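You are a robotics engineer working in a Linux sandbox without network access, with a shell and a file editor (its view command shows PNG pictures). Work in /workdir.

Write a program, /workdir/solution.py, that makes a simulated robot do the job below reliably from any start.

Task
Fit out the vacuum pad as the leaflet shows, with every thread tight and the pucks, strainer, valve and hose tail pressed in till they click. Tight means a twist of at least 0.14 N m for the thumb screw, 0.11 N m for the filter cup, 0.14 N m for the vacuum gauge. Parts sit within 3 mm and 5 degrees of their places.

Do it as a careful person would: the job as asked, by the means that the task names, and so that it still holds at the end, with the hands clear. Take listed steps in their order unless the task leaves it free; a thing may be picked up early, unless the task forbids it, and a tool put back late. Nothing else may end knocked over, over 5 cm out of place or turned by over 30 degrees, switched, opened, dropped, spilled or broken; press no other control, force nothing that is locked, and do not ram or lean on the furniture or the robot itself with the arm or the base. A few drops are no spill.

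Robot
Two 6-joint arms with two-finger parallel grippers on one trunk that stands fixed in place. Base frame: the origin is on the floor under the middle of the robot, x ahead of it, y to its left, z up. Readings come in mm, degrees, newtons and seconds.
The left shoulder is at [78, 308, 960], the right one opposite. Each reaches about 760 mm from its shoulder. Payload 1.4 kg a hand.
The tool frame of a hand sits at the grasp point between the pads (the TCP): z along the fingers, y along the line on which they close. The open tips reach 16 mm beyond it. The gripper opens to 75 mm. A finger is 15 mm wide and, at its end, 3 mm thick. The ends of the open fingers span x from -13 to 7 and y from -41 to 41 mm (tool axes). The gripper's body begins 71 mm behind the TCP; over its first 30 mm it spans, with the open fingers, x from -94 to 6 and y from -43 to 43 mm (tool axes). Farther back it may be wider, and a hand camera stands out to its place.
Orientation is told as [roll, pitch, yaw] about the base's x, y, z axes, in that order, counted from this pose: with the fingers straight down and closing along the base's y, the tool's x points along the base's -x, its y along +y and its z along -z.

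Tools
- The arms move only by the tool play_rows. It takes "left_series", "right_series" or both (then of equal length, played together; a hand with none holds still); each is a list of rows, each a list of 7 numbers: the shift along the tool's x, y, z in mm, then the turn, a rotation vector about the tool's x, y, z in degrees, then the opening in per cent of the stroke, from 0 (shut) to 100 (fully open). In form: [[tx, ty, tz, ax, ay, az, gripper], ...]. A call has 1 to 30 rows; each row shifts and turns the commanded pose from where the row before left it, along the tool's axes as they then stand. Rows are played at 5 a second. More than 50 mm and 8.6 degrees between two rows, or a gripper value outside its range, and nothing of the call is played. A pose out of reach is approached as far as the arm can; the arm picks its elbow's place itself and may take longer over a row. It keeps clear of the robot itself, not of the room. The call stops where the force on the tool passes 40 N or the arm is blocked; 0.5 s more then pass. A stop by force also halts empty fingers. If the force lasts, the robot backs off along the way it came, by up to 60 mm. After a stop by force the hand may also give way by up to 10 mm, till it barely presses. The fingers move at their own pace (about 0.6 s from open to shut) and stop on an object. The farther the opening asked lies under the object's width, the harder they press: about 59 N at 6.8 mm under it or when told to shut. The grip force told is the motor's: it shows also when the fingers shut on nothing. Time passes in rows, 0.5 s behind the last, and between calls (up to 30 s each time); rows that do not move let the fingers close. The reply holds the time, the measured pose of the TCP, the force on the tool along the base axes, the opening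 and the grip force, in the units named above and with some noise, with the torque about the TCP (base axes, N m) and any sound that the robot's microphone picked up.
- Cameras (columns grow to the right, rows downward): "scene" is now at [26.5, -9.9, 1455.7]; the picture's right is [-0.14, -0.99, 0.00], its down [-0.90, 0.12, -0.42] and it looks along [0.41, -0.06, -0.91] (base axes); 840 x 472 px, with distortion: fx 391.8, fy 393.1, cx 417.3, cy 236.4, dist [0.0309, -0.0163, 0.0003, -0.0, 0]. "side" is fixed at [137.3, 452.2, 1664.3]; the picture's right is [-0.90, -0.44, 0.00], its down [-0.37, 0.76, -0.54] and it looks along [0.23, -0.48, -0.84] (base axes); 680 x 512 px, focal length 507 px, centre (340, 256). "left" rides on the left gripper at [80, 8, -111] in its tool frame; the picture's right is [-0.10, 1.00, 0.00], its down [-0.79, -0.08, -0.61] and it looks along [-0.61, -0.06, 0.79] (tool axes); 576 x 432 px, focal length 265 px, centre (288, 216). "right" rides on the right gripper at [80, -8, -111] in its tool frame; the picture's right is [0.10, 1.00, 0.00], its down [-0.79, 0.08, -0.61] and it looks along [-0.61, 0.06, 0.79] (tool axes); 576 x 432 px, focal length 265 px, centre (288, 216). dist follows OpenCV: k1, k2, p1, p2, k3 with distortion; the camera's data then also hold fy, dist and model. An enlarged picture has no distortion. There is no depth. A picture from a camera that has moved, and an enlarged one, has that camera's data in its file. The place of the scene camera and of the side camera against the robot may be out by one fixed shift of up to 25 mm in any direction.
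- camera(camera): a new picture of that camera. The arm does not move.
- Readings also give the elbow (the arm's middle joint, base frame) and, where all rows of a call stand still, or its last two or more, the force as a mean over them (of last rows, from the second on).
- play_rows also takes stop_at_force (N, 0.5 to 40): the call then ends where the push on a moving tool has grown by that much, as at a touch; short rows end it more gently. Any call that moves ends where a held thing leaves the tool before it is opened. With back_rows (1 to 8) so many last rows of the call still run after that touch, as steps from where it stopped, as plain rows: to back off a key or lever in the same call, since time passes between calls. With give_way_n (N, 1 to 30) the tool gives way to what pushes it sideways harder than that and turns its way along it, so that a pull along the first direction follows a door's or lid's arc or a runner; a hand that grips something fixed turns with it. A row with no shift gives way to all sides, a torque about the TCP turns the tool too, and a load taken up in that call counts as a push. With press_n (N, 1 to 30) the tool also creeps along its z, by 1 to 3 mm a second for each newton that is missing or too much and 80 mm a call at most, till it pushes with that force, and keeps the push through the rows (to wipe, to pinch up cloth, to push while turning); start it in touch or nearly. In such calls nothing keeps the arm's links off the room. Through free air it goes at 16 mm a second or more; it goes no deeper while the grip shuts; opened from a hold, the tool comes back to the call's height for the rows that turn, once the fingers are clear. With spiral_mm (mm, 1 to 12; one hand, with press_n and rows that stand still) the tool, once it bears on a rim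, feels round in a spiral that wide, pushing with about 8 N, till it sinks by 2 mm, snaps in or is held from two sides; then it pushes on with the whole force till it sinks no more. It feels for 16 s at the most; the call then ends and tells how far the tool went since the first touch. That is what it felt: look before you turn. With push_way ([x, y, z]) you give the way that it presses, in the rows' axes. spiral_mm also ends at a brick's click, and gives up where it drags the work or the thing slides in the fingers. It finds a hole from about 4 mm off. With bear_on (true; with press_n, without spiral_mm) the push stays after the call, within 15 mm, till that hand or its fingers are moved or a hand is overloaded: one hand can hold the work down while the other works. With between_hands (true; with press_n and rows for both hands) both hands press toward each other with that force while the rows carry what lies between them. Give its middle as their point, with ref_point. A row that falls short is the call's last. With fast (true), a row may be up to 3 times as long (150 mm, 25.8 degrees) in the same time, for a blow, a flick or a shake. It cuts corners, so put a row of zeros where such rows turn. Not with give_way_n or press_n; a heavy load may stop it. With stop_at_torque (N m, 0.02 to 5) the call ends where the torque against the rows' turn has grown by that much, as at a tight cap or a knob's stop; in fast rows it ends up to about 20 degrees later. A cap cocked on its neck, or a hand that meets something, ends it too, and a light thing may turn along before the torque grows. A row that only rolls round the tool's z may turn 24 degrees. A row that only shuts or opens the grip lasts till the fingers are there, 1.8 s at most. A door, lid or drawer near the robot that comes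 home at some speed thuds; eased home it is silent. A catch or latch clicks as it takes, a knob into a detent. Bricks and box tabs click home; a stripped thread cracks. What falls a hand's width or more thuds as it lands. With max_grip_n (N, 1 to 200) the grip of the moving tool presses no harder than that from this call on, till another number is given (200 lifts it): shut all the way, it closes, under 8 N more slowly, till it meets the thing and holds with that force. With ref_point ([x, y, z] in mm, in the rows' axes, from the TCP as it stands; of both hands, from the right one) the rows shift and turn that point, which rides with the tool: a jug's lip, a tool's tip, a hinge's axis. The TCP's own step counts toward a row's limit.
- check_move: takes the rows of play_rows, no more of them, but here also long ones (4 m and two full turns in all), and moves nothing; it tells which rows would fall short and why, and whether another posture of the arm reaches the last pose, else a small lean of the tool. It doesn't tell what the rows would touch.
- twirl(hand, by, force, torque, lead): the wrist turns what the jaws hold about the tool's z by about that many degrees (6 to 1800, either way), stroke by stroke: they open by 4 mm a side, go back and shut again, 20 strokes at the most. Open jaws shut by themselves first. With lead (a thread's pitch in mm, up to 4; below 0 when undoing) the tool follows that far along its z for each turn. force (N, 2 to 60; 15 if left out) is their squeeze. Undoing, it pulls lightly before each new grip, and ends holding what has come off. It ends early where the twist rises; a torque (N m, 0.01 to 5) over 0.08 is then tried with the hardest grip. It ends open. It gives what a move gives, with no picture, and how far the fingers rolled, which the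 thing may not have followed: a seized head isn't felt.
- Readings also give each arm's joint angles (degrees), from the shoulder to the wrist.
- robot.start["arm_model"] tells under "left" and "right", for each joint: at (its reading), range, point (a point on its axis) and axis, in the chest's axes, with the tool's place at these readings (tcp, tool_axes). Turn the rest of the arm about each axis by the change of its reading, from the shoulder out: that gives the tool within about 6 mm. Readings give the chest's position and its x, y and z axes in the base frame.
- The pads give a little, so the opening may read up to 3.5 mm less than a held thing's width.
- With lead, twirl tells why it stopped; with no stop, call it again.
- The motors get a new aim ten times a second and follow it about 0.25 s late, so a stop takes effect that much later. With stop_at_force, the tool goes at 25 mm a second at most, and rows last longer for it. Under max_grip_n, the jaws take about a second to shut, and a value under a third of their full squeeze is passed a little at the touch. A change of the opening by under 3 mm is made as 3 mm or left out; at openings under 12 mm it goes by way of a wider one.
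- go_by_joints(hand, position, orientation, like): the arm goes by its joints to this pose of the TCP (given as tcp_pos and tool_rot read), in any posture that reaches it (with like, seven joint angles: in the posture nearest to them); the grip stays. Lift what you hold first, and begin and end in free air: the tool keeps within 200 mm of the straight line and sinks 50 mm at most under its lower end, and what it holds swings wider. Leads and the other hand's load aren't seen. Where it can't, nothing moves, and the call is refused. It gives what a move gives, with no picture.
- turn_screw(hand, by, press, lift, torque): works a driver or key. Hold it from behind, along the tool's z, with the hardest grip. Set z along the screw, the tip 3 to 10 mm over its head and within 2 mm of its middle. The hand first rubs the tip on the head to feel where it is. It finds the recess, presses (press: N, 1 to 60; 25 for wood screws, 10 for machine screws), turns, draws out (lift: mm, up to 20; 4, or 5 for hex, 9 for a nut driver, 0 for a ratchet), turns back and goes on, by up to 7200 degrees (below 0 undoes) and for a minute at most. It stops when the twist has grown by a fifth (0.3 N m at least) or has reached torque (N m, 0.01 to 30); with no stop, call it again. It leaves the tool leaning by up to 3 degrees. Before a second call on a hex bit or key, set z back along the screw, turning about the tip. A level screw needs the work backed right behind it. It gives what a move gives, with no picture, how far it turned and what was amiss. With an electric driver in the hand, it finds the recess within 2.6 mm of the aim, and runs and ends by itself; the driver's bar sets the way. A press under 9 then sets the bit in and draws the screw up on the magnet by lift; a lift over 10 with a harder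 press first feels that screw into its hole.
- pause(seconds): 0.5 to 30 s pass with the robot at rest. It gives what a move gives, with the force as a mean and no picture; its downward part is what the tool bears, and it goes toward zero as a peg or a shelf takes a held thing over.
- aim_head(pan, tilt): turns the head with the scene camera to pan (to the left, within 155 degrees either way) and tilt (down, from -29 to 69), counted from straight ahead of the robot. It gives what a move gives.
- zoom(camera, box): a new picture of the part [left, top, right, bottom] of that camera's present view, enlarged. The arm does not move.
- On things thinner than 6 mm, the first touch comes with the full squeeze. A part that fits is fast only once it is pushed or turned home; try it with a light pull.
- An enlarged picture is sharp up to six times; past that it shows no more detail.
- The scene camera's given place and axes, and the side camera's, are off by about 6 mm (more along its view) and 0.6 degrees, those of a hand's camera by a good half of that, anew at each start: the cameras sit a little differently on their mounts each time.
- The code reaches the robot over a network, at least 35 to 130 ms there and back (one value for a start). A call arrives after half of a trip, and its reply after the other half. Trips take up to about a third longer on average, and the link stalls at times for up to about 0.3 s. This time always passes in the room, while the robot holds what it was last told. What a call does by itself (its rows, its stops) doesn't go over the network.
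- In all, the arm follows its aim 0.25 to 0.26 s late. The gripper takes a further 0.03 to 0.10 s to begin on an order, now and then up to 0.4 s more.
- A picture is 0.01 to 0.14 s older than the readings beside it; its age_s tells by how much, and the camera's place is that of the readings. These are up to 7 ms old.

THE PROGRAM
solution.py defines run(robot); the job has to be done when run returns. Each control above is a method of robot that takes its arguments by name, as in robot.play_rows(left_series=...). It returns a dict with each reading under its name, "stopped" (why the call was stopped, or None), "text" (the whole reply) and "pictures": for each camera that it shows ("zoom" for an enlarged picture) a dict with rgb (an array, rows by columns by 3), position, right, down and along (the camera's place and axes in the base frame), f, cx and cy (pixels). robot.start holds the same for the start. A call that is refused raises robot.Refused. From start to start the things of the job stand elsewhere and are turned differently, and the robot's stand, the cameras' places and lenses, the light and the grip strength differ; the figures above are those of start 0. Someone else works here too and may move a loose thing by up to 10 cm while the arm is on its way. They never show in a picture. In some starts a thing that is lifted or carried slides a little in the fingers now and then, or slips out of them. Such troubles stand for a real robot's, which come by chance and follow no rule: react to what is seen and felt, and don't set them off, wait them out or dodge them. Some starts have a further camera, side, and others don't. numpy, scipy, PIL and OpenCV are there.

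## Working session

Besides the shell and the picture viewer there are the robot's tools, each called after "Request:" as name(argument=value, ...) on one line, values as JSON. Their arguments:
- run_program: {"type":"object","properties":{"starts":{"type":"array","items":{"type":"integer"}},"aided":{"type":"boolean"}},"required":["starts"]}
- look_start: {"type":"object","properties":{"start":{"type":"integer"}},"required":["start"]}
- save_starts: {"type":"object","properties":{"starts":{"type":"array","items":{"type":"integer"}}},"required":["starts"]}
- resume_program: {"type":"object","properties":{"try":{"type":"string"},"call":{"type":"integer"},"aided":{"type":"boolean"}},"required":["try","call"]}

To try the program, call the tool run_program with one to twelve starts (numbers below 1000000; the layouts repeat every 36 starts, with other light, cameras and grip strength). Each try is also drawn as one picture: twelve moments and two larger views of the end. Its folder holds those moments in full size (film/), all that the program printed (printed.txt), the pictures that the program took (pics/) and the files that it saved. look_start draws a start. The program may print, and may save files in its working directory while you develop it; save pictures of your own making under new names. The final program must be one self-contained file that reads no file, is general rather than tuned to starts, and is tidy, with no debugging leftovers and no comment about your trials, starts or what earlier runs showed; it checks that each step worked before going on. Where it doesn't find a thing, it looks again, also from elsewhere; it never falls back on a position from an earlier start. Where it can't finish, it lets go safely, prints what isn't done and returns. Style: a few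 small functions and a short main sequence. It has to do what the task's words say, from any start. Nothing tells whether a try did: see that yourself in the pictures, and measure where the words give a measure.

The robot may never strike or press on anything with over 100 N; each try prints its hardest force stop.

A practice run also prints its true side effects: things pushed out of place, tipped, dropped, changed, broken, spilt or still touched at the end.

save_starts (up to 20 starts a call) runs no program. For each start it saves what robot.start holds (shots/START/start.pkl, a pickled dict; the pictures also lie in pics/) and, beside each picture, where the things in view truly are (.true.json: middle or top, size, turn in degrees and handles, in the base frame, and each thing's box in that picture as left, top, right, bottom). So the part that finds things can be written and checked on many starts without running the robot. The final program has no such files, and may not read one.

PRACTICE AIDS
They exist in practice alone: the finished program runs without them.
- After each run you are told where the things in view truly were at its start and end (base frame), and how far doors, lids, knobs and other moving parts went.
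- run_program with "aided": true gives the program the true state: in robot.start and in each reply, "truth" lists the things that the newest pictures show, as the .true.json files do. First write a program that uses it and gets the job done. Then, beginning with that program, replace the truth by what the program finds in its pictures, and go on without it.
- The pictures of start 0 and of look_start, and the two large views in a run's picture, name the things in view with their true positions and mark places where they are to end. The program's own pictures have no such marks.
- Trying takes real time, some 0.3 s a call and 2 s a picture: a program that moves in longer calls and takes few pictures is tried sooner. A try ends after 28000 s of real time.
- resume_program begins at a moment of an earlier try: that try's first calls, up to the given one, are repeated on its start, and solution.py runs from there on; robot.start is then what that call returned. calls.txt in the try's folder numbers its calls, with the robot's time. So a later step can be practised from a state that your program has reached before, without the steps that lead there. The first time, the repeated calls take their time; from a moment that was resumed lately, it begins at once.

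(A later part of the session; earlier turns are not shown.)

```bash
cd /workdir; ls; wc -l src/*.py; cat build.py; cat src/a_geometry.py src/b_shapes.py
```

```text
build.py
dev
lst.py
mont.py
pics
runs
sh.py
shots
solution.py
src
start0
  121 src/a_geometry.py
  235 src/b_shapes.py
  220 src/c_vision.py
  137 src/d_survey.py
  226 src/e_arm.py
  159 src/f_plan.py
  242 src/g_bench.py
  355 src/h_skills.py
   79 src/i_main.py
 1774 total
import glob,sys
src=''.join(open(f).read() for f in sorted(glob.glob('/workdir/src/*.py')))
open('/workdir/dev/lib.py','w').write(src)
import collections
import functools
import itertools

import cv2
import numpy as np
from numpy.linalg import inv, norm
from scipy.linalg import block_diag
from scipy.optimize import least_squares
from scipy.spatial import ConvexHull
from scipy.spatial.transform import Rotation


class Trouble(Exception):
    """A step did not go as planned."""


def note(*words):  # DEBUG
    print(*[round(float(w), 2) if isinstance(w, (float, np.floating)) else w for w in words], file=LOG[0], flush=True)  # DEBUG
LOG = [None]  # DEBUG
def shot(*args, **options): SHOT[0](*args, **options)  # DEBUG
SHOT = [lambda *args, **options: None]  # DEBUG
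# ---------------------------------------------------------------- geometry (mm, degrees)

X, Y, Z = np.eye(3)
DOWN = np.diag([-1.0, 1, -1])


def unit(v):
    return v / np.maximum(norm(v, axis=-1, keepdims=True), 1e-9)


def pose(place=(0, 0, 0), axes=np.eye(3)):
    """Homogeneous transforms from places and rotation matrices; both may be stacks."""
    place = np.asarray(place, float)
    T = np.zeros(np.broadcast_shapes(place.shape[:-1], axes.shape[:-2]) + (4, 4))
    T[..., :3, :3], T[..., :3, 3], T[..., 3, 3] = axes, place, 1
    return T


def turn(axis, angle=1.0):
    """Rotation by angle * |axis| degrees about the axis."""
    vector = np.asarray(angle, float)[..., None] * axis
    axes = Rotation.from_rotvec(vector.reshape(-1, 3), degrees=True).as_matrix()
    return pose(axes=axes.reshape(vector.shape + (3,)))


def rotvec(T):
    return Rotation.from_matrix(T[..., :3, :3]).as_rotvec(degrees=True)


def step(v):
    """The transform of a shift v[:3] and a rotation vector v[3:]."""
    return pose(v[:3]) @ turn(v[3:])


def gap(A, B):
    """The step that leads from pose A to pose B, in the axes of A."""
    D = inv(A) @ B
    return np.concatenate([D[..., :3, 3], rotvec(D)], -1)


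def carry(T, points):
    return points @ np.swapaxes(T[..., :3, :3], -1, -2) + (T[..., None, :3, 3] if T.ndim > 2 else T[:3, 3])


def angle_between(a, b):
    return np.degrees(np.arccos(np.clip((unit(a) * unit(b)).sum(-1), -1, 1)))


def swing(a, b):
    """The shortest rotation that lays direction a on direction b."""
    return turn(unit(np.cross(a, b) + 1e-7 * np.cross(a, [0.6, 0.8, 0.1])), angle_between(a, b))


def about(point, T):
    """T applied about a point instead of the origin."""
    return pose(point) @ T @ pose(-np.asarray(point, float))


def ease(share):
    return (1 - np.cos(np.pi * share)) / 2


# ---------------------------------------------------------------- arm kinematics

SIDES = {"left": -1, "right": 1}
SHOULDER, UPPER, FORE, CRANK, WRIST, TOOL = 20, 264, 245, 60, 74, np.array([44, 0, 166.4])
LOWEST, HIGHEST = np.array([-148, -88, 22, -88, 2, -118]), np.array([173, 118, 175, 88, 178, 118])


def arm_base(side):
    return np.array([60.0, -300 * side, 960])


def forward(side, q):
    """Tool poses for joint angles q[..., 6]."""
    q = np.moveaxis(q, -1, 0)
    return (pose(arm_base(side)) @ turn(Z, side * q[0]) @ pose(SHOULDER * X) @ turn(Y, q[1]) @ pose(UPPER * Z)
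            @ turn(Y, q[2]) @ pose([-CRANK, 0, FORE]) @ turn(Y, q[3]) @ pose(WRIST * Z)
            @ turn(X, side * (q[4] - 90)) @ turn(Z, side * q[5]) @ pose(TOOL))


def inverse(side, T, offsets=0):
    """Elbow-up joint angles for tool poses, and their margin to the joint limits (below 0: out of reach)."""
    wrist = T[..., :3, 3] - T[..., :3, :3] @ TOOL - arm_base(side)
    heading = np.arctan2(wrist[..., 1], wrist[..., 0])
    M = (turn(Z, -np.degrees(heading)) @ T)[..., :3, :3]
    pitch = np.arctan2(M[..., 0, 2], M[..., 2, 2]) % (2 * np.pi)
    out = np.hypot(wrist[..., 0], wrist[..., 1]) - SHOULDER - WRIST * np.sin(pitch)
    up, fore = wrist[..., 2] - WRIST * np.cos(pitch), np.hypot(FORE, CRANK)
    stretch = (out ** 2 + up ** 2 - UPPER ** 2 - fore ** 2) / (2 * UPPER * fore)
    bend = np.arccos(np.clip(stretch, -1, 1))
    lean = np.arctan2(out, up) - np.arctan2(fore * np.sin(bend), UPPER + fore * np.cos(bend))
    elbow = bend + np.arctan2(CRANK, FORE)
    q = np.degrees(np.stack([side * heading, lean, elbow, pitch - lean - elbow,
                             np.pi / 2 - side * np.arcsin(np.clip(M[..., 1, 2], -1, 1)),
                             side * np.arctan2(M[..., 1, 0], M[..., 1, 1])], -1)) - offsets
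    return q, np.minimum(q - LOWEST, HIGHEST - q).min(-1) - 100 * np.maximum(stretch - 1, 0)


# ---------------------------------------------------------------- shapes of the things

def box(material, xs, ys, zs):
    return material, np.array(list(itertools.product(xs, ys, zs)), float)


def lathe(material, profile, at=np.eye(4), sides=32):
    """A convex piece turned about z from a profile of (radius, height) pairs."""
    around = turn(Z, np.arange(sides) * 360 / sides)[:, :3, 0]
    return material, carry(at, np.vstack([r * around + z * Z for r, z in profile]))


def drum(material, radius, low, high, chamfer=0.0, **options):
    profile = [(radius - chamfer, low), (radius, low + chamfer), (radius, high - chamfer), (radius - chamfer, high)]
    return lathe(material, sorted(set(profile)), **options)


def hole(material, x, y, z, radius):
    """A round mark on a level face; it runs clockwise, as the material lies outside."""
    return material, np.array([x, y, z]) + radius * turn(Z, np.arange(20) * -18)[:, :3, 0]


def frame(material, x, y, z, way):
    """A rectangular mark on a level face, with the material inside (way 1) or outside (way -1)."""
    return material, np.array([[x, y, z], [-x, y, z], [-x, -y, z], [x, -y, z]], float)[::way]


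def skin(corners, spacing):
    """Points spread over the surface of a convex piece."""
    points = []
    for triangle in corners[ConvexHull(corners).simplices]:
        n = int(norm(triangle - np.roll(triangle, 1, 0), axis=1).max() / spacing) + 1
        points += [np.array([i, j, n - i - j]) / n @ triangle for i in range(n + 1) for j in range(n + 1 - i)]
    points = np.vstack([corners, points])
    return points[np.unique(np.rint(points / spacing * 1.3), axis=0, return_index=True)[1]]


class Shape:
    """A rigid body made of convex pieces, with samples along its edges and marks."""

    def __init__(self, pieces, marks=(), spacing=1.5):
        self.pieces, self.planes, edges = pieces, [], []
        for material, corners in pieces:
            hull = ConvexHull(corners)
            self.planes.append(np.unique(hull.equations.round(5), axis=0))
            for face, others in enumerate(hull.neighbors):
                for k, other in enumerate(others):
                    a, b = hull.equations[[face, other], :3]
                    if face < other and a @ b < 0.9999:
                        edges.append((material, *corners[np.delete(hull.simplices[face], k)], a, b, a + b))
        for material, line in marks:
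            edges += [(material, p, q, Z, Z, np.cross(q - p, Z)) for p, q in zip(line, np.roll(line, -1, 0))]
        material, start, end, face_a, face_b, outward = (np.array(column) for column in zip(*edges))
        length = norm(end - start, axis=1)
        count = np.ceil(length / spacing).astype(int)
        edge, part = np.repeat(np.arange(len(count)), count), np.concatenate([(np.arange(n) + 0.5) / n for n in count])
        self.points = start[edge] + (end - start)[edge] * part[:, None]
        self.material, self.length = material[edge], (length / count)[edge]
        self.tangent, self.outward = unit(end - start)[edge], unit(outward)[edge]
        self.face_a, self.face_b = face_a[edge], face_b[edge]
        bend = (self.face_a * self.face_b).sum(1)
        self.drawn = (bend < 0.3) | (bend > 0.9999)
        self.rim = ~self.drawn & (bend < 0.75) & (np.maximum(abs(self.face_a[:, 2]), abs(self.face_b[:, 2])) > 0.99)
        self.corners = np.vstack([corners for _, corners in pieces])
        self.middle = (self.corners.min(0) + self.corners.max(0)) / 2
        self.radius = norm(self.corners - self.middle, axis=1).max()
        self.skin = np.vstack([skin(corners, 5 * spacing) for _, corners in pieces])

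    def blocks(self, points, eye):
        """Which of the points this shape hides from the eye (both in its own frame)."""
        hidden, ray = np.zeros(len(points), bool), eye - points
        for (material, _), planes in zip(self.pieces, self.planes):
            if material != "clear":
                height, climb = points @ planes[:, :3].T + planes[:, 3] + 0.06, ray @ planes[:, :3].T
                cross = -height / np.where(climb == 0, 1e-9, climb)
                hidden |= np.where(climb < 0, cross, 0).max(1, initial=0) < np.where(climb < 0, 0.7, cross).min(1)
        return hidden


class Thing:
    def __init__(self, kind, T, shape=None):
        self.kind, self.T, self.shape = kind, T, shape or SHAPES[kind]

    def middle(self):
        return carry(self.T, self.shape.middle)

    def hides(self, points, eye):
        back = inv(self.T)
        return self.shape.blocks(carry(back, points), carry(back, eye))

    def outline(self, eye, others=(), rims=False):
        """Indices of the edge samples that show from the eye, with or without the soft rims of round faces."""
        shape, own_eye = self.shape, carry(inv(self.T), eye)
        a, b = (((own_eye - shape.points) * face).sum(1) > 0 for face in (shape.face_a, shape.face_b))
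        index = np.flatnonzero((a != b) | (a & b & shape.drawn) | (rims & shape.rim & (a & b | (shape.material == "clear"))))
        index = index[~shape.blocks(shape.points[index], own_eye)]
        for other in others:
            index = index[~other.hides(carry(self.T, shape.points[index]), eye)]
        return index


PUCK_HOLES = list(itertools.product((38, -38), (27, -27)))
BOARD = box("pine", (-140, 140), (-115, 115), (0, 18))
PLATE = box("metal", (-89.3, 89.3), (-74.7, 74.7), (-17, 0))
SIDEWAYS = pose([0, 0, 8.5]) @ turn(X, -90)
SHAPES = {
    "pad": Shape([PLATE, box("wood", (-106, 134), (-183, 87), (-37, -17))],
                 [frame("metal", 81.6, 66.6, 0, -1), frame("metal", 68.4, 53.4, 0, 1), hole("metal", 0, 0, 0, 6)]
                 + [hole("metal", x, y, 0, 3.3) for x, y in PUCK_HOLES]
                 + [hole("wood", 114, y, -17, 4.5) for y in (-50, 50)]
                 + [hole("wood", x, -145, -17, 3) for x in (-40, 40)], spacing=3),
    "plate": Shape([PLATE], spacing=8),
    "left board": Shape([BOARD], [hole("pine", -110, y, 18, 3.6) for y in (75, 25, -25, -75)], spacing=4),
    "right board": Shape([BOARD, drum("beech", 3.5, 18, 29, at=pose([-11, 81, 0]), sides=8)],
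                         [hole("pine", -110, y, 18, r) for y, r in ((80, 4.6), (25, 6.2), (-30, 3.3), (-85, 3.3))]
                         + [hole("pine", 100, 80, 18, 4.6)], spacing=4),
    "leaflet": Shape([("paper", carry(turn(Y, 29), box("paper", (0, 2), (-217, 217), (0, 302))[1])),
                      box("paper", (15, 190), (-217, 217), (0, 3))], spacing=8),
    "manifold": Shape([box("metal", (-82, 82), (-18, 18), (0, 24)), box("metal", (-55, 55), (-48, -18), (0, 6)),
                       drum("brass", 14, 24, 30, 0.8, at=pose(-28 * X)), drum("brass", 3.5, 30, 41, 0.8, at=pose(-28 * X)),
                       drum("brass", 7, 18, 34, at=SIDEWAYS, sides=6), drum("brass", 2.5, 34, 46, 0.6, at=SIDEWAYS)],
                      [hole("metal", x, 0, 24, 4.6) for x in (-67, 22, 66.5)] + [hole("metal", x, -36, 6, 3.8) for x in (-40, 40)],
                      spacing=2.5),
    "screw": Shape([drum("black", 11, 20, 32, 0.8), drum("black", 6.5, 0, 20), drum("steel", 2.5, -14, 0, 0.6)]),
    "puck": Shape([drum("blue", 10, 0, 8, 0.8), drum("blue", 3, -9, 0, 0.6)]),
    "strainer": Shape([drum("bronze", 9.5, 0, 7, 0.8), drum("bronze", 5.5, -9, 0, 0.6)]),
    "long strip": Shape([box("black", (-81, 81), (-6, 6), (-6.5, 6.5))], spacing=2),
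    "short strip": Shape([box("black", (-53, 53), (-6, 6), (-6.5, 6.5))], spacing=2),
    "fence": Shape([box("beech", (-70, 70), (-8, 8), (0, 36))]
                   + [drum("beech", 4, -12, 0, 0.6, at=pose(x * X)) for x in (-50, 50)], spacing=2),
    "cartridge": Shape([drum("cream", 9, 0, 24, 0.5)], [hole("cream", 0, 0, 24, 4)]),
    "cup": Shape([drum("clear", 18, 0, 40, 0.5)]),
    "gauge": Shape([drum("black", 21, 11, 30, 1.8), drum("brass", 7, 0, 11, sides=6), drum("brass", 4, -11, 0, 0.6)],
                   [hole("black", 0, 0, 30, 19.2), ("paper", hole("paper", 0, 0, 30, 19.2)[1][::-1])]),
    "hose tail": Shape([drum("brass", 7.5, 0, 14, 0.8), drum("brass", 4.2, 14, 32.5, 0.8), drum("brass", 4, -11, 0, 0.6)]),
    "valve": Shape([drum("red", 10, 18, 28, 1.2), drum("brass", 8, 0, 18, 0.6), drum("brass", 4, -11, 0, 0.6)]),
}

# how many there are, what gives them away, the size of such a patch, the quality of a sure match, tilts at which they lie
Part = collections.namedtuple("Part", "count clues patch sure rests")
PARTS = {
    "manifold": Part(1, ["brass"], 14, 0.62, []),
    "fence": Part(1, ["beech"], 30, 0.72, []),
    "puck": Part(4, ["blue"], 10, 0.7, [51, 90]),
    "valve": Part(1, ["red"], 8, 0.55, [80, 90]),
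    "long strip": Part(2, ["black"], 10, 0.8, []),
    "short strip": Part(2, ["black"], 10, 0.76, []),
    "gauge": Part(1, ["whiter", "black"], 30, 0.52, [54, 90]),
    "screw": Part(2, ["black"], 14, 0.62, [78, 90]),
    "strainer": Part(1, ["bronze"], 10, 0.72, [64, 90]),
    "hose tail": Part(1, ["brass"], 8, 0.62, [75, 90, 105]),
    "cartridge": Part(1, ["whiter"], 12, 0.6, [90]),
    "cup": Part(1, ["greener"], 30, 0.5, [90]),
}
WEIGHTS = {"manifold": 4.6}  # newtons

FINGER = [(16, -6, 3), (-12, -32, 7), (-42, -60, 17), (-58, -103, 22), (-71, -103, 22)]  # z, back edge, thickness


def finger_shape(way):
    rings = [box("dark", (back, 6), (0, way * thick), (z,))[1] for z, back, thick in FINGER]
    return Shape([("dark", np.vstack(pair)) for pair in zip(rings, rings[1:])], spacing=2)


FINGERS = {way: finger_shape(way) for way in (1, -1)}
PALM = Shape([box("dark", (-100, 6), (-43, 43), (-115, -71)), box("dark", (-75, -13), (-32, 32), (-200, -115)),
              box("dark", (6, 102), (-24, 24), (-142, -106))], spacing=10)


def gripper(T, width):
    """The fingers and the palm of a hand at tool pose T."""
    return [Thing("finger", T @ pose(way * width / 2 * Y), FINGERS[way]) for way in (1, -1)] + [Thing("palm", T, PALM)]


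FINGER_SKIN = np.vstack([skin(corners + [0, 0, extra], spacing)
                         for (_, corners), spacing, extra in zip(FINGERS[1].pieces, (6, 16, 30, 40), (0.7, 2, 5, 5))])
PALM_SKIN = np.vstack([skin(corners + 6 * np.sign(corners - corners.mean(0)), 36) for _, corners in PALM.pieces])


def hand_skin(*widths):
    """Points on a hand with its fingers at these widths, in the tool's frame."""
    return np.vstack([PALM_SKIN] + [(FINGER_SKIN + width / 2 * Y) * [1, way, 1] for width in widths for way in (1, -1)])


class Relief:
    """The height of the things over every square millimetre, also grown sideways by some margins."""

    CORNER, SIZE, MARGINS = np.array([0, -800]), np.array([1000, 1600]), (0, 1, 2, 4, 7)

    def __init__(self, things, table):
        self.table, height = table, np.full(self.SIZE, table, np.float32)
        height[:165] = 905  # the robot's stand
        for thing in things:
            for (_, corners), planes in zip(thing.shape.pieces, thing.shape.planes):
                corners = carry(thing.T, corners)[:, :2] - self.CORNER
                (x0, y0), (x1, y1) = np.clip([corners.min(0), corners.max(0) + 1], 0, self.SIZE).astype(int)
                planes = planes @ inv(thing.T)
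                cells = np.mgrid[x0:x1, y0:y1].transpose(1, 2, 0) + self.CORNER
                rising = planes[:, 2] > -1e-3
                levels = -(cells @ planes[:, :2].T + planes[:, 3]) / np.where(rising, planes[:, 2].clip(1e-3), planes[:, 2])
                top, bottom = levels[..., rising].min(-1), levels[..., ~rising].max(-1)
                height[x0:x1, y0:y1] = np.maximum(height[x0:x1, y0:y1], np.where(top > bottom, top, 0))
        discs = [cv2.getStructuringElement(cv2.MORPH_ELLIPSE, (2 * r + 1,) * 2) for r in self.MARGINS]
        self.heights = np.stack([cv2.dilate(height, disc) for disc in discs], -1)

    def under(self, points):
        cells = np.clip(np.rint(points[..., :2]).astype(int) - self.CORNER, 0, self.SIZE - 1)
        return self.heights[cells[..., 0], cells[..., 1]]

    def sink(self, poses, points, eye):
        """The poses, each moved along the eye's line of sight to the lowest place that is free for its points."""
        placed = carry(poses, points)
        rays = placed.mean(1) - eye
        heights = self.table + np.array([0, 6, 12, 18, 20, 28, 37, 50])[:, None] - placed[..., 2].min(1)
        shifts = rays * (heights / rays[:, 2])[..., None]
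        placed = placed + shifts[:, :, None]
        buried = (placed[..., 2] < self.under(placed)[..., 0] - 3).mean(-1)
        return pose(shifts[np.maximum(buried, 0.1).argmin(0), np.arange(len(poses))]) @ poses

    def bears(self, poses, points):
        """Whether, in each pose, the points rest on something on all sides of their middle."""
        placed = carry(poses, points)
        touching = placed[..., 2] < self.under(placed)[..., 3] + 4
        spans = (placed - placed.mean(1, keepdims=True)) @ turn(Z, np.arange(0, 360, 30))[:, :3, 0].T
        return ((spans > -8) & touching[..., None]).any(1).all(1)

    def room(self, poses, points):
        """For each pose, how many of the margins its points keep; 0 is a collision."""
        kept = []
        for chunk in np.array_split(poses, len(poses) // 500 + 1):
            placed = carry(chunk, points)
            kept.append((placed[..., 2:] > self.under(placed)).all(1).sum(1))
        return np.concatenate(kept)
```

```bash
cd /workdir; cat src/c_vision.py src/d_survey.py
```

```text
# ---------------------------------------------------------------- fitting shapes to pictures

class View:
    """An undistorted picture with the pose and the lens of its camera."""

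    def __init__(self, rgb, C, focal, centre, white=np.ones(3)):
        self.rgb, self.C, self.focal, self.centre, self.white = rgb, C, focal, centre, white
        self.eye, self.size = C[:3, 3], np.array(rgb.shape[1::-1])

    def project(self, points):
        local = (points - self.eye) @ self.C[:3, :3]
        return local[..., :2] / np.maximum(local[..., 2:], 1) * self.focal + self.centre

    def ray(self, pixels):
        flat = (pixels - self.centre) / self.focal
        return np.concatenate([flat, np.ones_like(flat[..., :1])], -1) @ self.C[:3, :3].T

    def on_level(self, pixels, z):
        ray = self.ray(pixels)
        return self.eye + ray * (z - self.eye[2]) / np.minimum(ray[..., 2:], -1e-3)

    def scale(self, point):
        """Pixels per millimetre at a point."""
        return self.focal / max((point - self.eye) @ self.C[:3, 2], 1)

    def inside(self, pixels, rim=2):
        return ((pixels >= rim) & (pixels <= self.size - 1 - rim)).all(-1)

    def sample(self, pixels, image=None):
        grid = pixels.reshape(len(pixels), -1, 2).astype(np.float32)
        image = self.rgb if image is None else image
        values = cv2.remap(image, grid, None, cv2.INTER_LINEAR, borderMode=cv2.BORDER_REPLICATE)
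        return values.reshape(pixels.shape[:-1] + image.shape[2:])

    def edges(self, thing, others=(), rims=False):
        """The visible edge samples of a thing: indices, points, pixels and outward normals in the picture."""
        index = thing.outline(self.eye, others, rims)
        points, axes = carry(thing.T, thing.shape.points[index]), thing.T[:3, :3].T
        pixels = self.project(points)
        along = self.project(points + 0.1 * thing.shape.tangent[index] @ axes) - pixels
        outward = self.project(points + 0.1 * thing.shape.outward[index] @ axes) - pixels
        normals = unit(along[:, ::-1] * [1, -1])
        normals *= np.where((normals * outward).sum(1) < 0, -1, 1)[:, None]
        weights = thing.shape.length[index] * norm(along, axis=1) / (0.1 * self.scale(thing.middle()))
        return index, points, pixels, normals, weights


def view_of(picture, C=None):
    if C is None:
        axes = np.column_stack([picture["right"], picture["down"], picture["along"]])
        C = pose(picture["position"], Rotation.from_matrix(axes).as_matrix())
    rgb = cv2.GaussianBlur(picture["rgb"].astype(np.float32), (0, 0), 0.7)
    return View(rgb, C, picture["f"], np.array([picture["cx"], picture["cy"]]) - 0.5)


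def nearest_edges(view, pixels, normals, reach):
    """Along each normal, the offset in pixels and the strength of the likeliest edge."""
    pitch = max(0.5, reach / 12)
    offsets = np.arange(-np.ceil(reach / pitch) - 3, np.ceil(reach / pitch) + 3.5) * pitch
    line, across = pixels[:, None] + normals[:, None] * offsets[:, None], normals[:, None, ::-1] * [1, -1]
    profile = np.mean([view.sample(line + k * max(1, pitch) * across) for k in (-2, -1, 0, 1, 2)], 0)
    strength = norm(np.diff(np.log(profile + 25), axis=1), axis=2) / min(pitch, 1)
    slope = norm(np.diff((profile / 255) ** 2.2, axis=1), axis=2)
    offsets = (offsets[1:] + offsets[:-1]) / 2
    peak = (slope >= np.roll(slope, 1, 1)) & (slope >= np.roll(slope, -1, 1)) & (abs(offsets) <= reach)
    score = peak * np.sqrt(strength) * np.exp(-(offsets / reach) ** 2)
    rows, best = np.arange(len(pixels)), np.clip(score.argmax(1), 1, len(offsets) - 2)
    before, top, after = (slope[rows, best + k] for k in (-1, 0, 1))
    fine = np.clip(0.5 * (before - after) / np.minimum(before - 2 * top + after, -1e-9), -1, 1)
    return offsets[best] + fine * pitch, strength[rows, best] * (score[rows, best] > 0)


def edge_equations(view, thing, others, reach):
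    """Rows (d pixel / d step of the thing about its middle), offsets and weights of its edges; reach in mm."""
    _, points, pixels, normals, lengths = view.edges(thing, others)
    seen = view.inside(pixels)
    points, pixels, normals, lengths = points[seen], pixels[seen], normals[seen], lengths[seen]
    if not len(points):
        return np.zeros((0, 6)), np.zeros(0), np.zeros(0)
    scale = view.scale(thing.middle())
    offsets, strength = nearest_edges(view, pixels, normals, max(1.5, reach * scale))
    shift = np.stack([((view.project(points + 0.01 * e) - pixels) * normals).sum(1) * 100 for e in (X, Y, Z)], 1)
    rows = np.hstack([shift, np.radians(np.cross(points - thing.middle(), shift))])
    return rows / scale, offsets / scale, np.clip(strength / 0.08, 0, 1) ** 2 * lengths


def fit(thing, view, others, spread, axes=np.eye(3)):
    """Pull the thing's pose onto the edges in the view; spread says how far (mm, degrees) it may be out on the axes.

    A seventh unknown is the amount by which blur makes its outline swell."""
    scaled = block_diag(axes, axes, 1) / np.append(np.repeat(spread, 6 // len(spread)), 0.2)
    prior, total = scaled @ scaled.T, np.zeros(7)
    for reach in 2.5, 1.5, 1, 0.6, 0.5:
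        rows, offsets, weights = edge_equations(view, thing, others, reach)
        rows, change = np.column_stack([rows, np.ones(len(rows))]), np.zeros(7)
        for _ in range(6):
            agree = 1 / (1 + ((offsets - rows @ change) / (reach / 3)) ** 2)
            weighted = rows.T * (weights * agree ** 2 / max(reach / 2, 0.4) ** 2 / 5)
            change = np.linalg.solve(weighted @ rows + prior, weighted @ offsets - prior @ total)
        total[:6] += change[:6]
        thing.T = pose(change[:3]) @ about(thing.middle(), turn(change[3:6])) @ thing.T


def tones(view, rgb=None):
    """Log brightness, warmth and greenness against the view's white; woods have next to no greenness."""
    logs = np.log(((view.rgb if rgb is None else rgb) + 6) / (view.white + 6)).astype(np.float32)
    return logs @ np.float32([[1 / 3, 1, -1], [1 / 3, 0, 1.62], [1 / 3, -1, -0.62]])


COLOURS = {  # ranges of brightness, warmth and greenness
    "metal": [(-0.6, 0.5), (-0.06, 0.08), (-0.04, 0.04)], "steel": [(-0.9, 0.5), (-0.1, 0.25), (-0.05, 0.06)],
    "wood": [(-1.4, -0.2), (0.45, 0.72), (-0.08, 0.05)], "pine": [(-1.0, 0.1), (0.3, 0.5), (-0.01, 0.14)],
    "beech": [(-1.4, -0.1), (0.74, 1.05), (-0.08, 0.08)], "bronze": [(-1.9, -0.3), (1.08, 2), (-0.15, 0.1)],
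    "brass": [(-1.8, 0.2), (0.6, 2), (0.2, 0.9)], "cream": [(-0.7, 0.6), (0, 0.5), (0, 0.16)],
    "black": [(-3.5, -1.3), (-0.15, 0.4), (-0.08, 0.08)], "dark": [(-3.5, -1.0), (-0.2, 0.3), (-0.1, 0.1)],
    "blue": [(-2.2, 0), (-2.5, -0.65), (0.1, 1.2)], "red": [(-2.2, 0), (0.5, 2.5), (-2.5, -0.5)],
    "clear": [(-2, 0.3), (-0.2, 0.55), (0.02, 0.3)], "paper": [(-0.45, 0.5), (-0.05, 0.15), (-0.04, 0.06)],
}


def likeness(tone, material):
    """From 0 to 1, how much the tones look like the material."""
    low, high = np.array(COLOURS[material], np.float32).T
    return np.exp(-(tone - tone.clip(low, high)) ** 2 @ np.float32([0.2, 0.06, 0.02]) ** -2)


def patch(view, point, half, pitch):
    """A square view aimed at the point, half mm to each side and with pitch mm to a pixel."""
    size, distance = 2 * int(half / pitch) + 1, norm(point - view.eye)
    C = about(view.eye, swing(view.C[:3, 2], point - view.eye)) @ view.C
    small = View(np.zeros((size, size, 3)), C, distance / pitch, np.full(2, size // 2), view.white)
    pixels = view.project(small.eye + distance * small.ray(np.mgrid[:size, :size].T))
    spots = 0.3 * pitch * view.scale(point) * np.array([[1, 1], [1, -1], [-1, 1], [-1, -1]])
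    small.rgb = np.mean([view.sample(pixels + spot) for spot in spots], 0)
    return small, view.inside(pixels)


def cover(view, things, grow):
    """A mask of the pixels that the things cover, grown by some millimetres."""
    mask = np.zeros(view.rgb.shape[:2], np.uint8)
    for thing in things:
        for _, corners in thing.shape.pieces:
            line = cv2.convexHull(np.rint(view.project(carry(thing.T, corners))).astype(np.int32))
            cv2.fillConvexPoly(mask, line, 1)
            cv2.polylines(mask, [line], True, 1, int(2 * grow * view.scale(thing.middle())) + 1)
    return mask > 0


class Matcher:
    """Scores poses of a shape near a point by the edges and colours that a view shows along its outline."""

    def __init__(self, view, shape, point, radius, taken=()):
        pitch = max(shape.radius / 150, radius / 40, 0.5)
        self.view, valid = patch(view, point, 1.3 * shape.radius + radius + 15, pitch)
        self.span, self.materials = int(radius / pitch), sorted(set(shape.material))
        logs = cv2.GaussianBlur(np.log(self.view.rgb + 25), (0, 0), 0.7)
        slope_u, slope_v = cv2.Sobel(logs, -1, 1, 0) / 8, cv2.Sobel(logs, -1, 0, 1) / 8
        steep, square = np.sqrt((slope_u ** 2 + slope_v ** 2).sum(2)) + 1e-6, np.ones((3, 3))
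        crest = (steep / cv2.dilate(steep, square)) ** 4 * (1 - np.exp(-(steep / 0.03) ** 2))
        tone, free = tones(self.view), ~cover(self.view, taken, 0)
        alike = [likeness(tone, material) * free for material in self.materials]
        self.answers = np.zeros((len(alike), 16) + valid.shape, np.float32)
        for k, way in enumerate(turn(Z, np.arange(16) * 22.5)[:, :2, 0].astype(np.float32)):
            edge = crest * (((way[0] * slope_u + way[1] * slope_v) ** 2).sum(2) / steep ** 2) ** 3
            edge = cv2.GaussianBlur(cv2.dilate(edge, square), (0, 0), 0.8)
            for m, colour in enumerate(alike):
                within = np.roll(colour, np.rint((1 + 1 / pitch) * way[::-1]).astype(int), (0, 1))
                self.answers[m, k] = np.where(valid, (0.2 + 0.8 * within) * (0.25 + 0.75 * edge) - 0.45, 0)

    def slide(self, thing, others, span):
        """Shift the thing to its best place across the view; sets its score and, from 0 to 1, its quality."""
        index, _, pixels, normals, weights = self.view.edges(thing, others, True)
        windows = np.lib.stride_tricks.sliding_window_view(self.answers, (2 * span + 1,) * 2, (2, 3))
        u, v = np.clip(np.rint(pixels).astype(int) - span, 0, windows.shape[2] - 1).T
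        way = np.rint(np.arctan2(normals[:, 1], normals[:, 0]) / np.pi * 8).astype(int) % 16
        material = np.searchsorted(self.materials, thing.shape.material[index])
        scores = np.tensordot(weights.astype(np.float32), windows[material, way, v, u], 1)
        middle, eye = thing.middle(), self.view.eye
        ray = self.view.ray(self.view.project(middle) + np.unravel_index(scores.argmax(), scores.shape)[::-1] - span)
        steep = unit(ray)[2] < -0.5
        thing.T = pose(eye + ray * ((middle - eye)[2] / ray[2] if steep else norm(middle - eye) / norm(ray)) - middle) @ thing.T
        thing.score, thing.quality = scores.max(), 0.45 + scores.max() / max(weights.sum(), 1)
        return thing


def locate(view, kind, poses, radius, others=(), spread=(10, 10), keep=3, taken=(), axes=np.eye(3)):
    """The thing that fits the view best, starting from the poses shifted by up to radius mm.

    The others may hide it, and the pixels of the things that are taken do not count for it."""
    things = [Thing(kind, T) for T in poses]
    matcher = Matcher(view, things[0].shape, np.mean([thing.middle() for thing in things], 0), radius, taken)
    for span in matcher.span, matcher.span // 4:
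        things = sorted((matcher.slide(thing, others, span) for thing in things), key=lambda thing: -thing.score)[:4 * keep]
    for thing in things[:keep]:
        fit(thing, view, others, spread, axes)
        matcher.slide(thing, others, 0)
    return max(things[:keep], key=lambda thing: thing.score)


def scatter(thing, view, angles, depth, count):
    """Poses around the thing's own: turned by up to the angles about x, y, z and moved along the line of sight."""
    spread = np.vstack([np.zeros(4), (np.arange(1, count)[:, None] * np.sqrt([2, 3, 5, 7])) % 1 * 2 - 1])
    middle = thing.middle()
    return pose(middle + spread[:, 3:] * depth * unit(middle - view.eye)) @ turn(spread[:, :3] * angles) @ pose(-middle) @ thing.T


def refine(view, thing, others=(), radius=6, angles=(2, 2, 2), depth=3, spread=(5, 5)):
    """A thing located again near its present pose."""
    return locate(view, thing.kind, scatter(thing, view, angles, depth, 16), radius, others, spread)


def search(view, thing, others, radius, angle=6):
    """A large thing located again, though it may be far out in place and in attitude."""
    found = locate(view, thing.kind, scatter(thing, view, angle, radius / 2, 60), radius, others, keep=6)
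    for _ in range(2):
        again = locate(view, thing.kind, scatter(found, view, 3, 14, 24), 18, others, keep=4)
        found = max(found, again, key=lambda thing: thing.quality)
    return found


# ---------------------------------------------------------------- the table as the head camera sees it

PAD_HEIGHT, BOARD_HEIGHT = 37, 18
SHARP = 1500  # focal length (pixels) of the enlarged view of the table


def match_pad(view, middle, half, yaws, pitch):
    """Best (score, pose) of a flat pattern of the pad, a bright plate on a warm board, around a point."""
    corner, best = np.array([-118, -195, 0]), (-1, None)
    pattern = np.zeros((264 // pitch, 294 // pitch, 2), np.float32)
    pattern[12 // pitch:252 // pitch, 12 // pitch:282 // pitch] = 0, 0.7
    pattern[24 // pitch:207 // pitch, 120 // pitch:270 // pitch] = 0.8, 0
    grid = np.mgrid[-half:half:pitch, -half:half:pitch, :1].transpose(1, 2, 3, 0)[:, :, 0]
    for yaw in yaws:
        points = carry(pose(middle) @ turn(Z, yaw), grid)
        tone = tones(view, view.sample(view.project(points)))
        scores = cv2.matchTemplate(tone[..., :2].copy(), pattern, cv2.TM_CCOEFF_NORMED)
        if scores.max() > best[0]:
            best = scores.max(), pose(points[np.unravel_index(scores.argmax(), scores.shape)]) @ turn(Z, yaw) @ pose(-corner)
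    return best


def spot_pad(view, height=775):
    """A rough pose of the pad anywhere in the view."""
    _, T = match_pad(view, view.on_level(view.centre, height), 600, range(0, 360, 8), 6)
    yaws = rotvec(T)[2] + np.arange(-6, 7, 1.5)
    score, T = max((match_pad(view, T[:3, 3] + rise * Z, 280, yaws, 3) for rise in (-20, 0, 20)), key=lambda found: found[0])
    if score < 0.6:
        raise Trouble("the pad is not to be seen")
    return T


def plate_white(view, T):
    """The colour of the bare plate, which serves as white."""
    rgb = view.sample(view.project(carry(T, np.mgrid[-60:61:6, -48:49:6, :1].reshape(3, -1).T)))
    return np.median(rgb[rgb[:, 2] >= np.percentile(rgb[:, 2], 40)], 0)


def stitch(tiles, overview, focal):
    """One large view from enlarged pictures of a camera, evened out to the overview's exposure."""
    corners = np.vstack([(np.array([[0, 0], tile.size - 1]) - tile.centre) / tile.focal for tile in tiles]) * focal
    low, size = np.floor(corners.min(0)), np.ceil(np.ptp(corners, axis=0)).astype(int)
    total, count = np.zeros((size[1], size[0], 3), np.float32), np.full((size[1], size[0], 1), 1e-6, np.float32)
    for tile in tiles:
        probe = np.mgrid[20:tile.size[0] - 20:8, 20:tile.size[1] - 20:8].T.reshape(-1, 2)
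        gain = np.median((overview.sample(overview.project(tile.eye + 500 * tile.ray(probe))) + 1) / (tile.sample(probe) + 1), 0)
        warp = np.column_stack([np.eye(2) * focal / tile.focal, -low - tile.centre * focal / tile.focal])
        weight = np.outer(*(np.minimum(np.arange(n), np.arange(n)[::-1]).clip(0, 20) ** 2 for n in tile.size[::-1]))
        layer = cv2.warpAffine(np.dstack([tile.rgb * gain * weight[..., None], weight]).astype(np.float32), warp, tuple(size))
        total += layer[..., :3]
        count += layer[..., 3:]
    return View(total / count, overview.C, focal, -low, overview.white)


def attitudes(kind, leaning=False):
    """The ways in which a kind of thing may lie, as rotations; a round one may also be leaning on something."""
    def product(yaws, *tilts):
        return (turn(Z, yaws)[:, None] @ np.array(tilts)).reshape(-1, 4, 4)

    if kind == "manifold":
        return product(np.arange(0, 360, 6), np.eye(4), *turn(turn(Z, np.arange(0, 360, 45))[:, :3, 0], 13))
    if kind == "fence":
        return product(np.arange(0, 180, 4), np.eye(4), turn(X, 90), turn(X, -90))
    if "strip" in kind:
        return product(np.arange(0, 180, 3), *turn(Y, [0, 14, -14, 30, -30]))
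    return np.vstack([turn(Y, [0, 180]), product(np.arange(0, 360, 15), *turn(Y, PARTS[kind].rests))]
                     + [product(np.arange(0, 360, 24), *turn(Y, [20, 38, 68, 112, 135, 158]))] * leaning)


def peaks(image, size, least):
    """Pixels at which the blurred image peaks, the highest first and at least size apart."""
    small = cv2.GaussianBlur(cv2.resize(image, None, fx=0.25, fy=0.25, interpolation=cv2.INTER_AREA), (0, 0), size / 12)
    while small.max() > least:
        row, column = np.unravel_index(small.argmax(), small.shape)
        yield np.array([column, row]) * 4 + 1.5
        cv2.circle(small, (int(column), int(row)), int(size / 2), 0, -1)


FLAT = (10, 10, 0.3, 0.05, 0.05, 3)  # how far a thing that stands flat on the table may be out


def find_fixture(view, kind, place, others):
    """A board or the leaflet near the place where it belongs."""
    poses = (pose(place + np.outer([-60, 0, 60], X))[:, None] @ turn(Z, np.arange(-6, 7, 2))).reshape(-1, 4, 4)
    rough = locate(view, kind, poses, 70, others, FLAT)
    return refine(view, rough, others, 10, (0, 0, 1.5), 0, FLAT)


def follow_flat(view, thing, others):
    """The pad or a board located again; it may have been slid over the table."""
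    near = refine(view, thing, others, 8, (0, 0, 1), 0, FLAT)
    far = refine(view, thing, others, 45 if near.quality > 0.55 else 110, (0, 0, 12), 0, FLAT)
    return max(near, refine(view, far, others, 8, (0, 0, 1), 0, FLAT), key=lambda seen: seen.score)


def clue_maps(view, scale):
    """For each clue to a part, from 0 to 1 how much each pixel shows it; scale in pixels to a millimetre."""
    tone, gain = tones(view), np.float32([50, 120, 400])
    small = cv2.resize(tone, None, fx=0.25 / scale, fy=0.25 / scale, interpolation=cv2.INTER_AREA)
    around = cv2.medianBlur(np.clip(small * gain + 128, 0, 255).astype(np.uint8), 21)
    bright, warm, green = np.moveaxis(tone - cv2.resize((around - np.float32(128)) / gain, tuple(view.size)), -1, 0)
    return {"whiter": np.clip((bright - warm / 2 - 0.2) / 0.3, 0, 1) * (tone[..., 1] < 0.33),
            "greener": np.clip((green - warm / 5) / 0.09, 0, 1) * (abs(bright) < 0.6),
            **{material: likeness(tone, material) for material in ("brass", "beech", "blue", "red", "black", "bronze")}}


def resting_poses(kind, point, relief, eye):
    """The poses in which a part may rest on the relief if the eye sees its middle at the point."""
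    shape = SHAPES[kind]
    poses = relief.sink(pose(point) @ attitudes(kind) @ pose(-shape.middle), shape.skin, eye)
    if "strip" in kind:
        borne = relief.bears(poses, shape.skin)
        poses = poses[borne] if borne.any() else poses
    in_holder = relief.sink(poses[:1], shape.skin[shape.skin[:, 2] >= 0], eye)
    return np.vstack([poses, in_holder]) if shape.corners[:, 2].min() < -8 else poses


def find_part(view, kind, clue, ground, relief, taken, doubted):
    """The best candidate for a part where a view shows its clue, or None; the relief is that of the ground."""
    shape, best = SHAPES[kind], None
    size = PARTS[kind].patch * view.scale(view.on_level(view.size / 2, relief.table))
    for _ in range(8):
        pixel = next(peaks(clue, size, 0.08), None)
        if pixel is None or best and best.quality > PARTS[kind].sure:
            break
        point = view.on_level(pixel, relief.table + 20)
        if shape.radius > 40:
            anchor, radius = (np.array([-28, 0, 30]), 16) if kind == "manifold" else (shape.middle, 0.8 * shape.radius)
            point = locate(view, kind, pose(point) @ attitudes(kind) @ pose(-anchor), radius, keep=5, taken=taken).middle()
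        thing = locate(view, kind, resting_poses(kind, point, relief, view.eye), 14, ground, (3, 4), 4, taken)
        doubts = sum(norm(other.middle() - thing.middle()) < 15 for other in doubted)
        thing.quality *= 0.85 ** doubts
        best = thing if best is None or thing.quality > best.quality else best
        clue = cv2.circle(clue * ~cover(view, [thing], 3), pixel.astype(int).tolist(), int(size), 0, -1)
    return best
```

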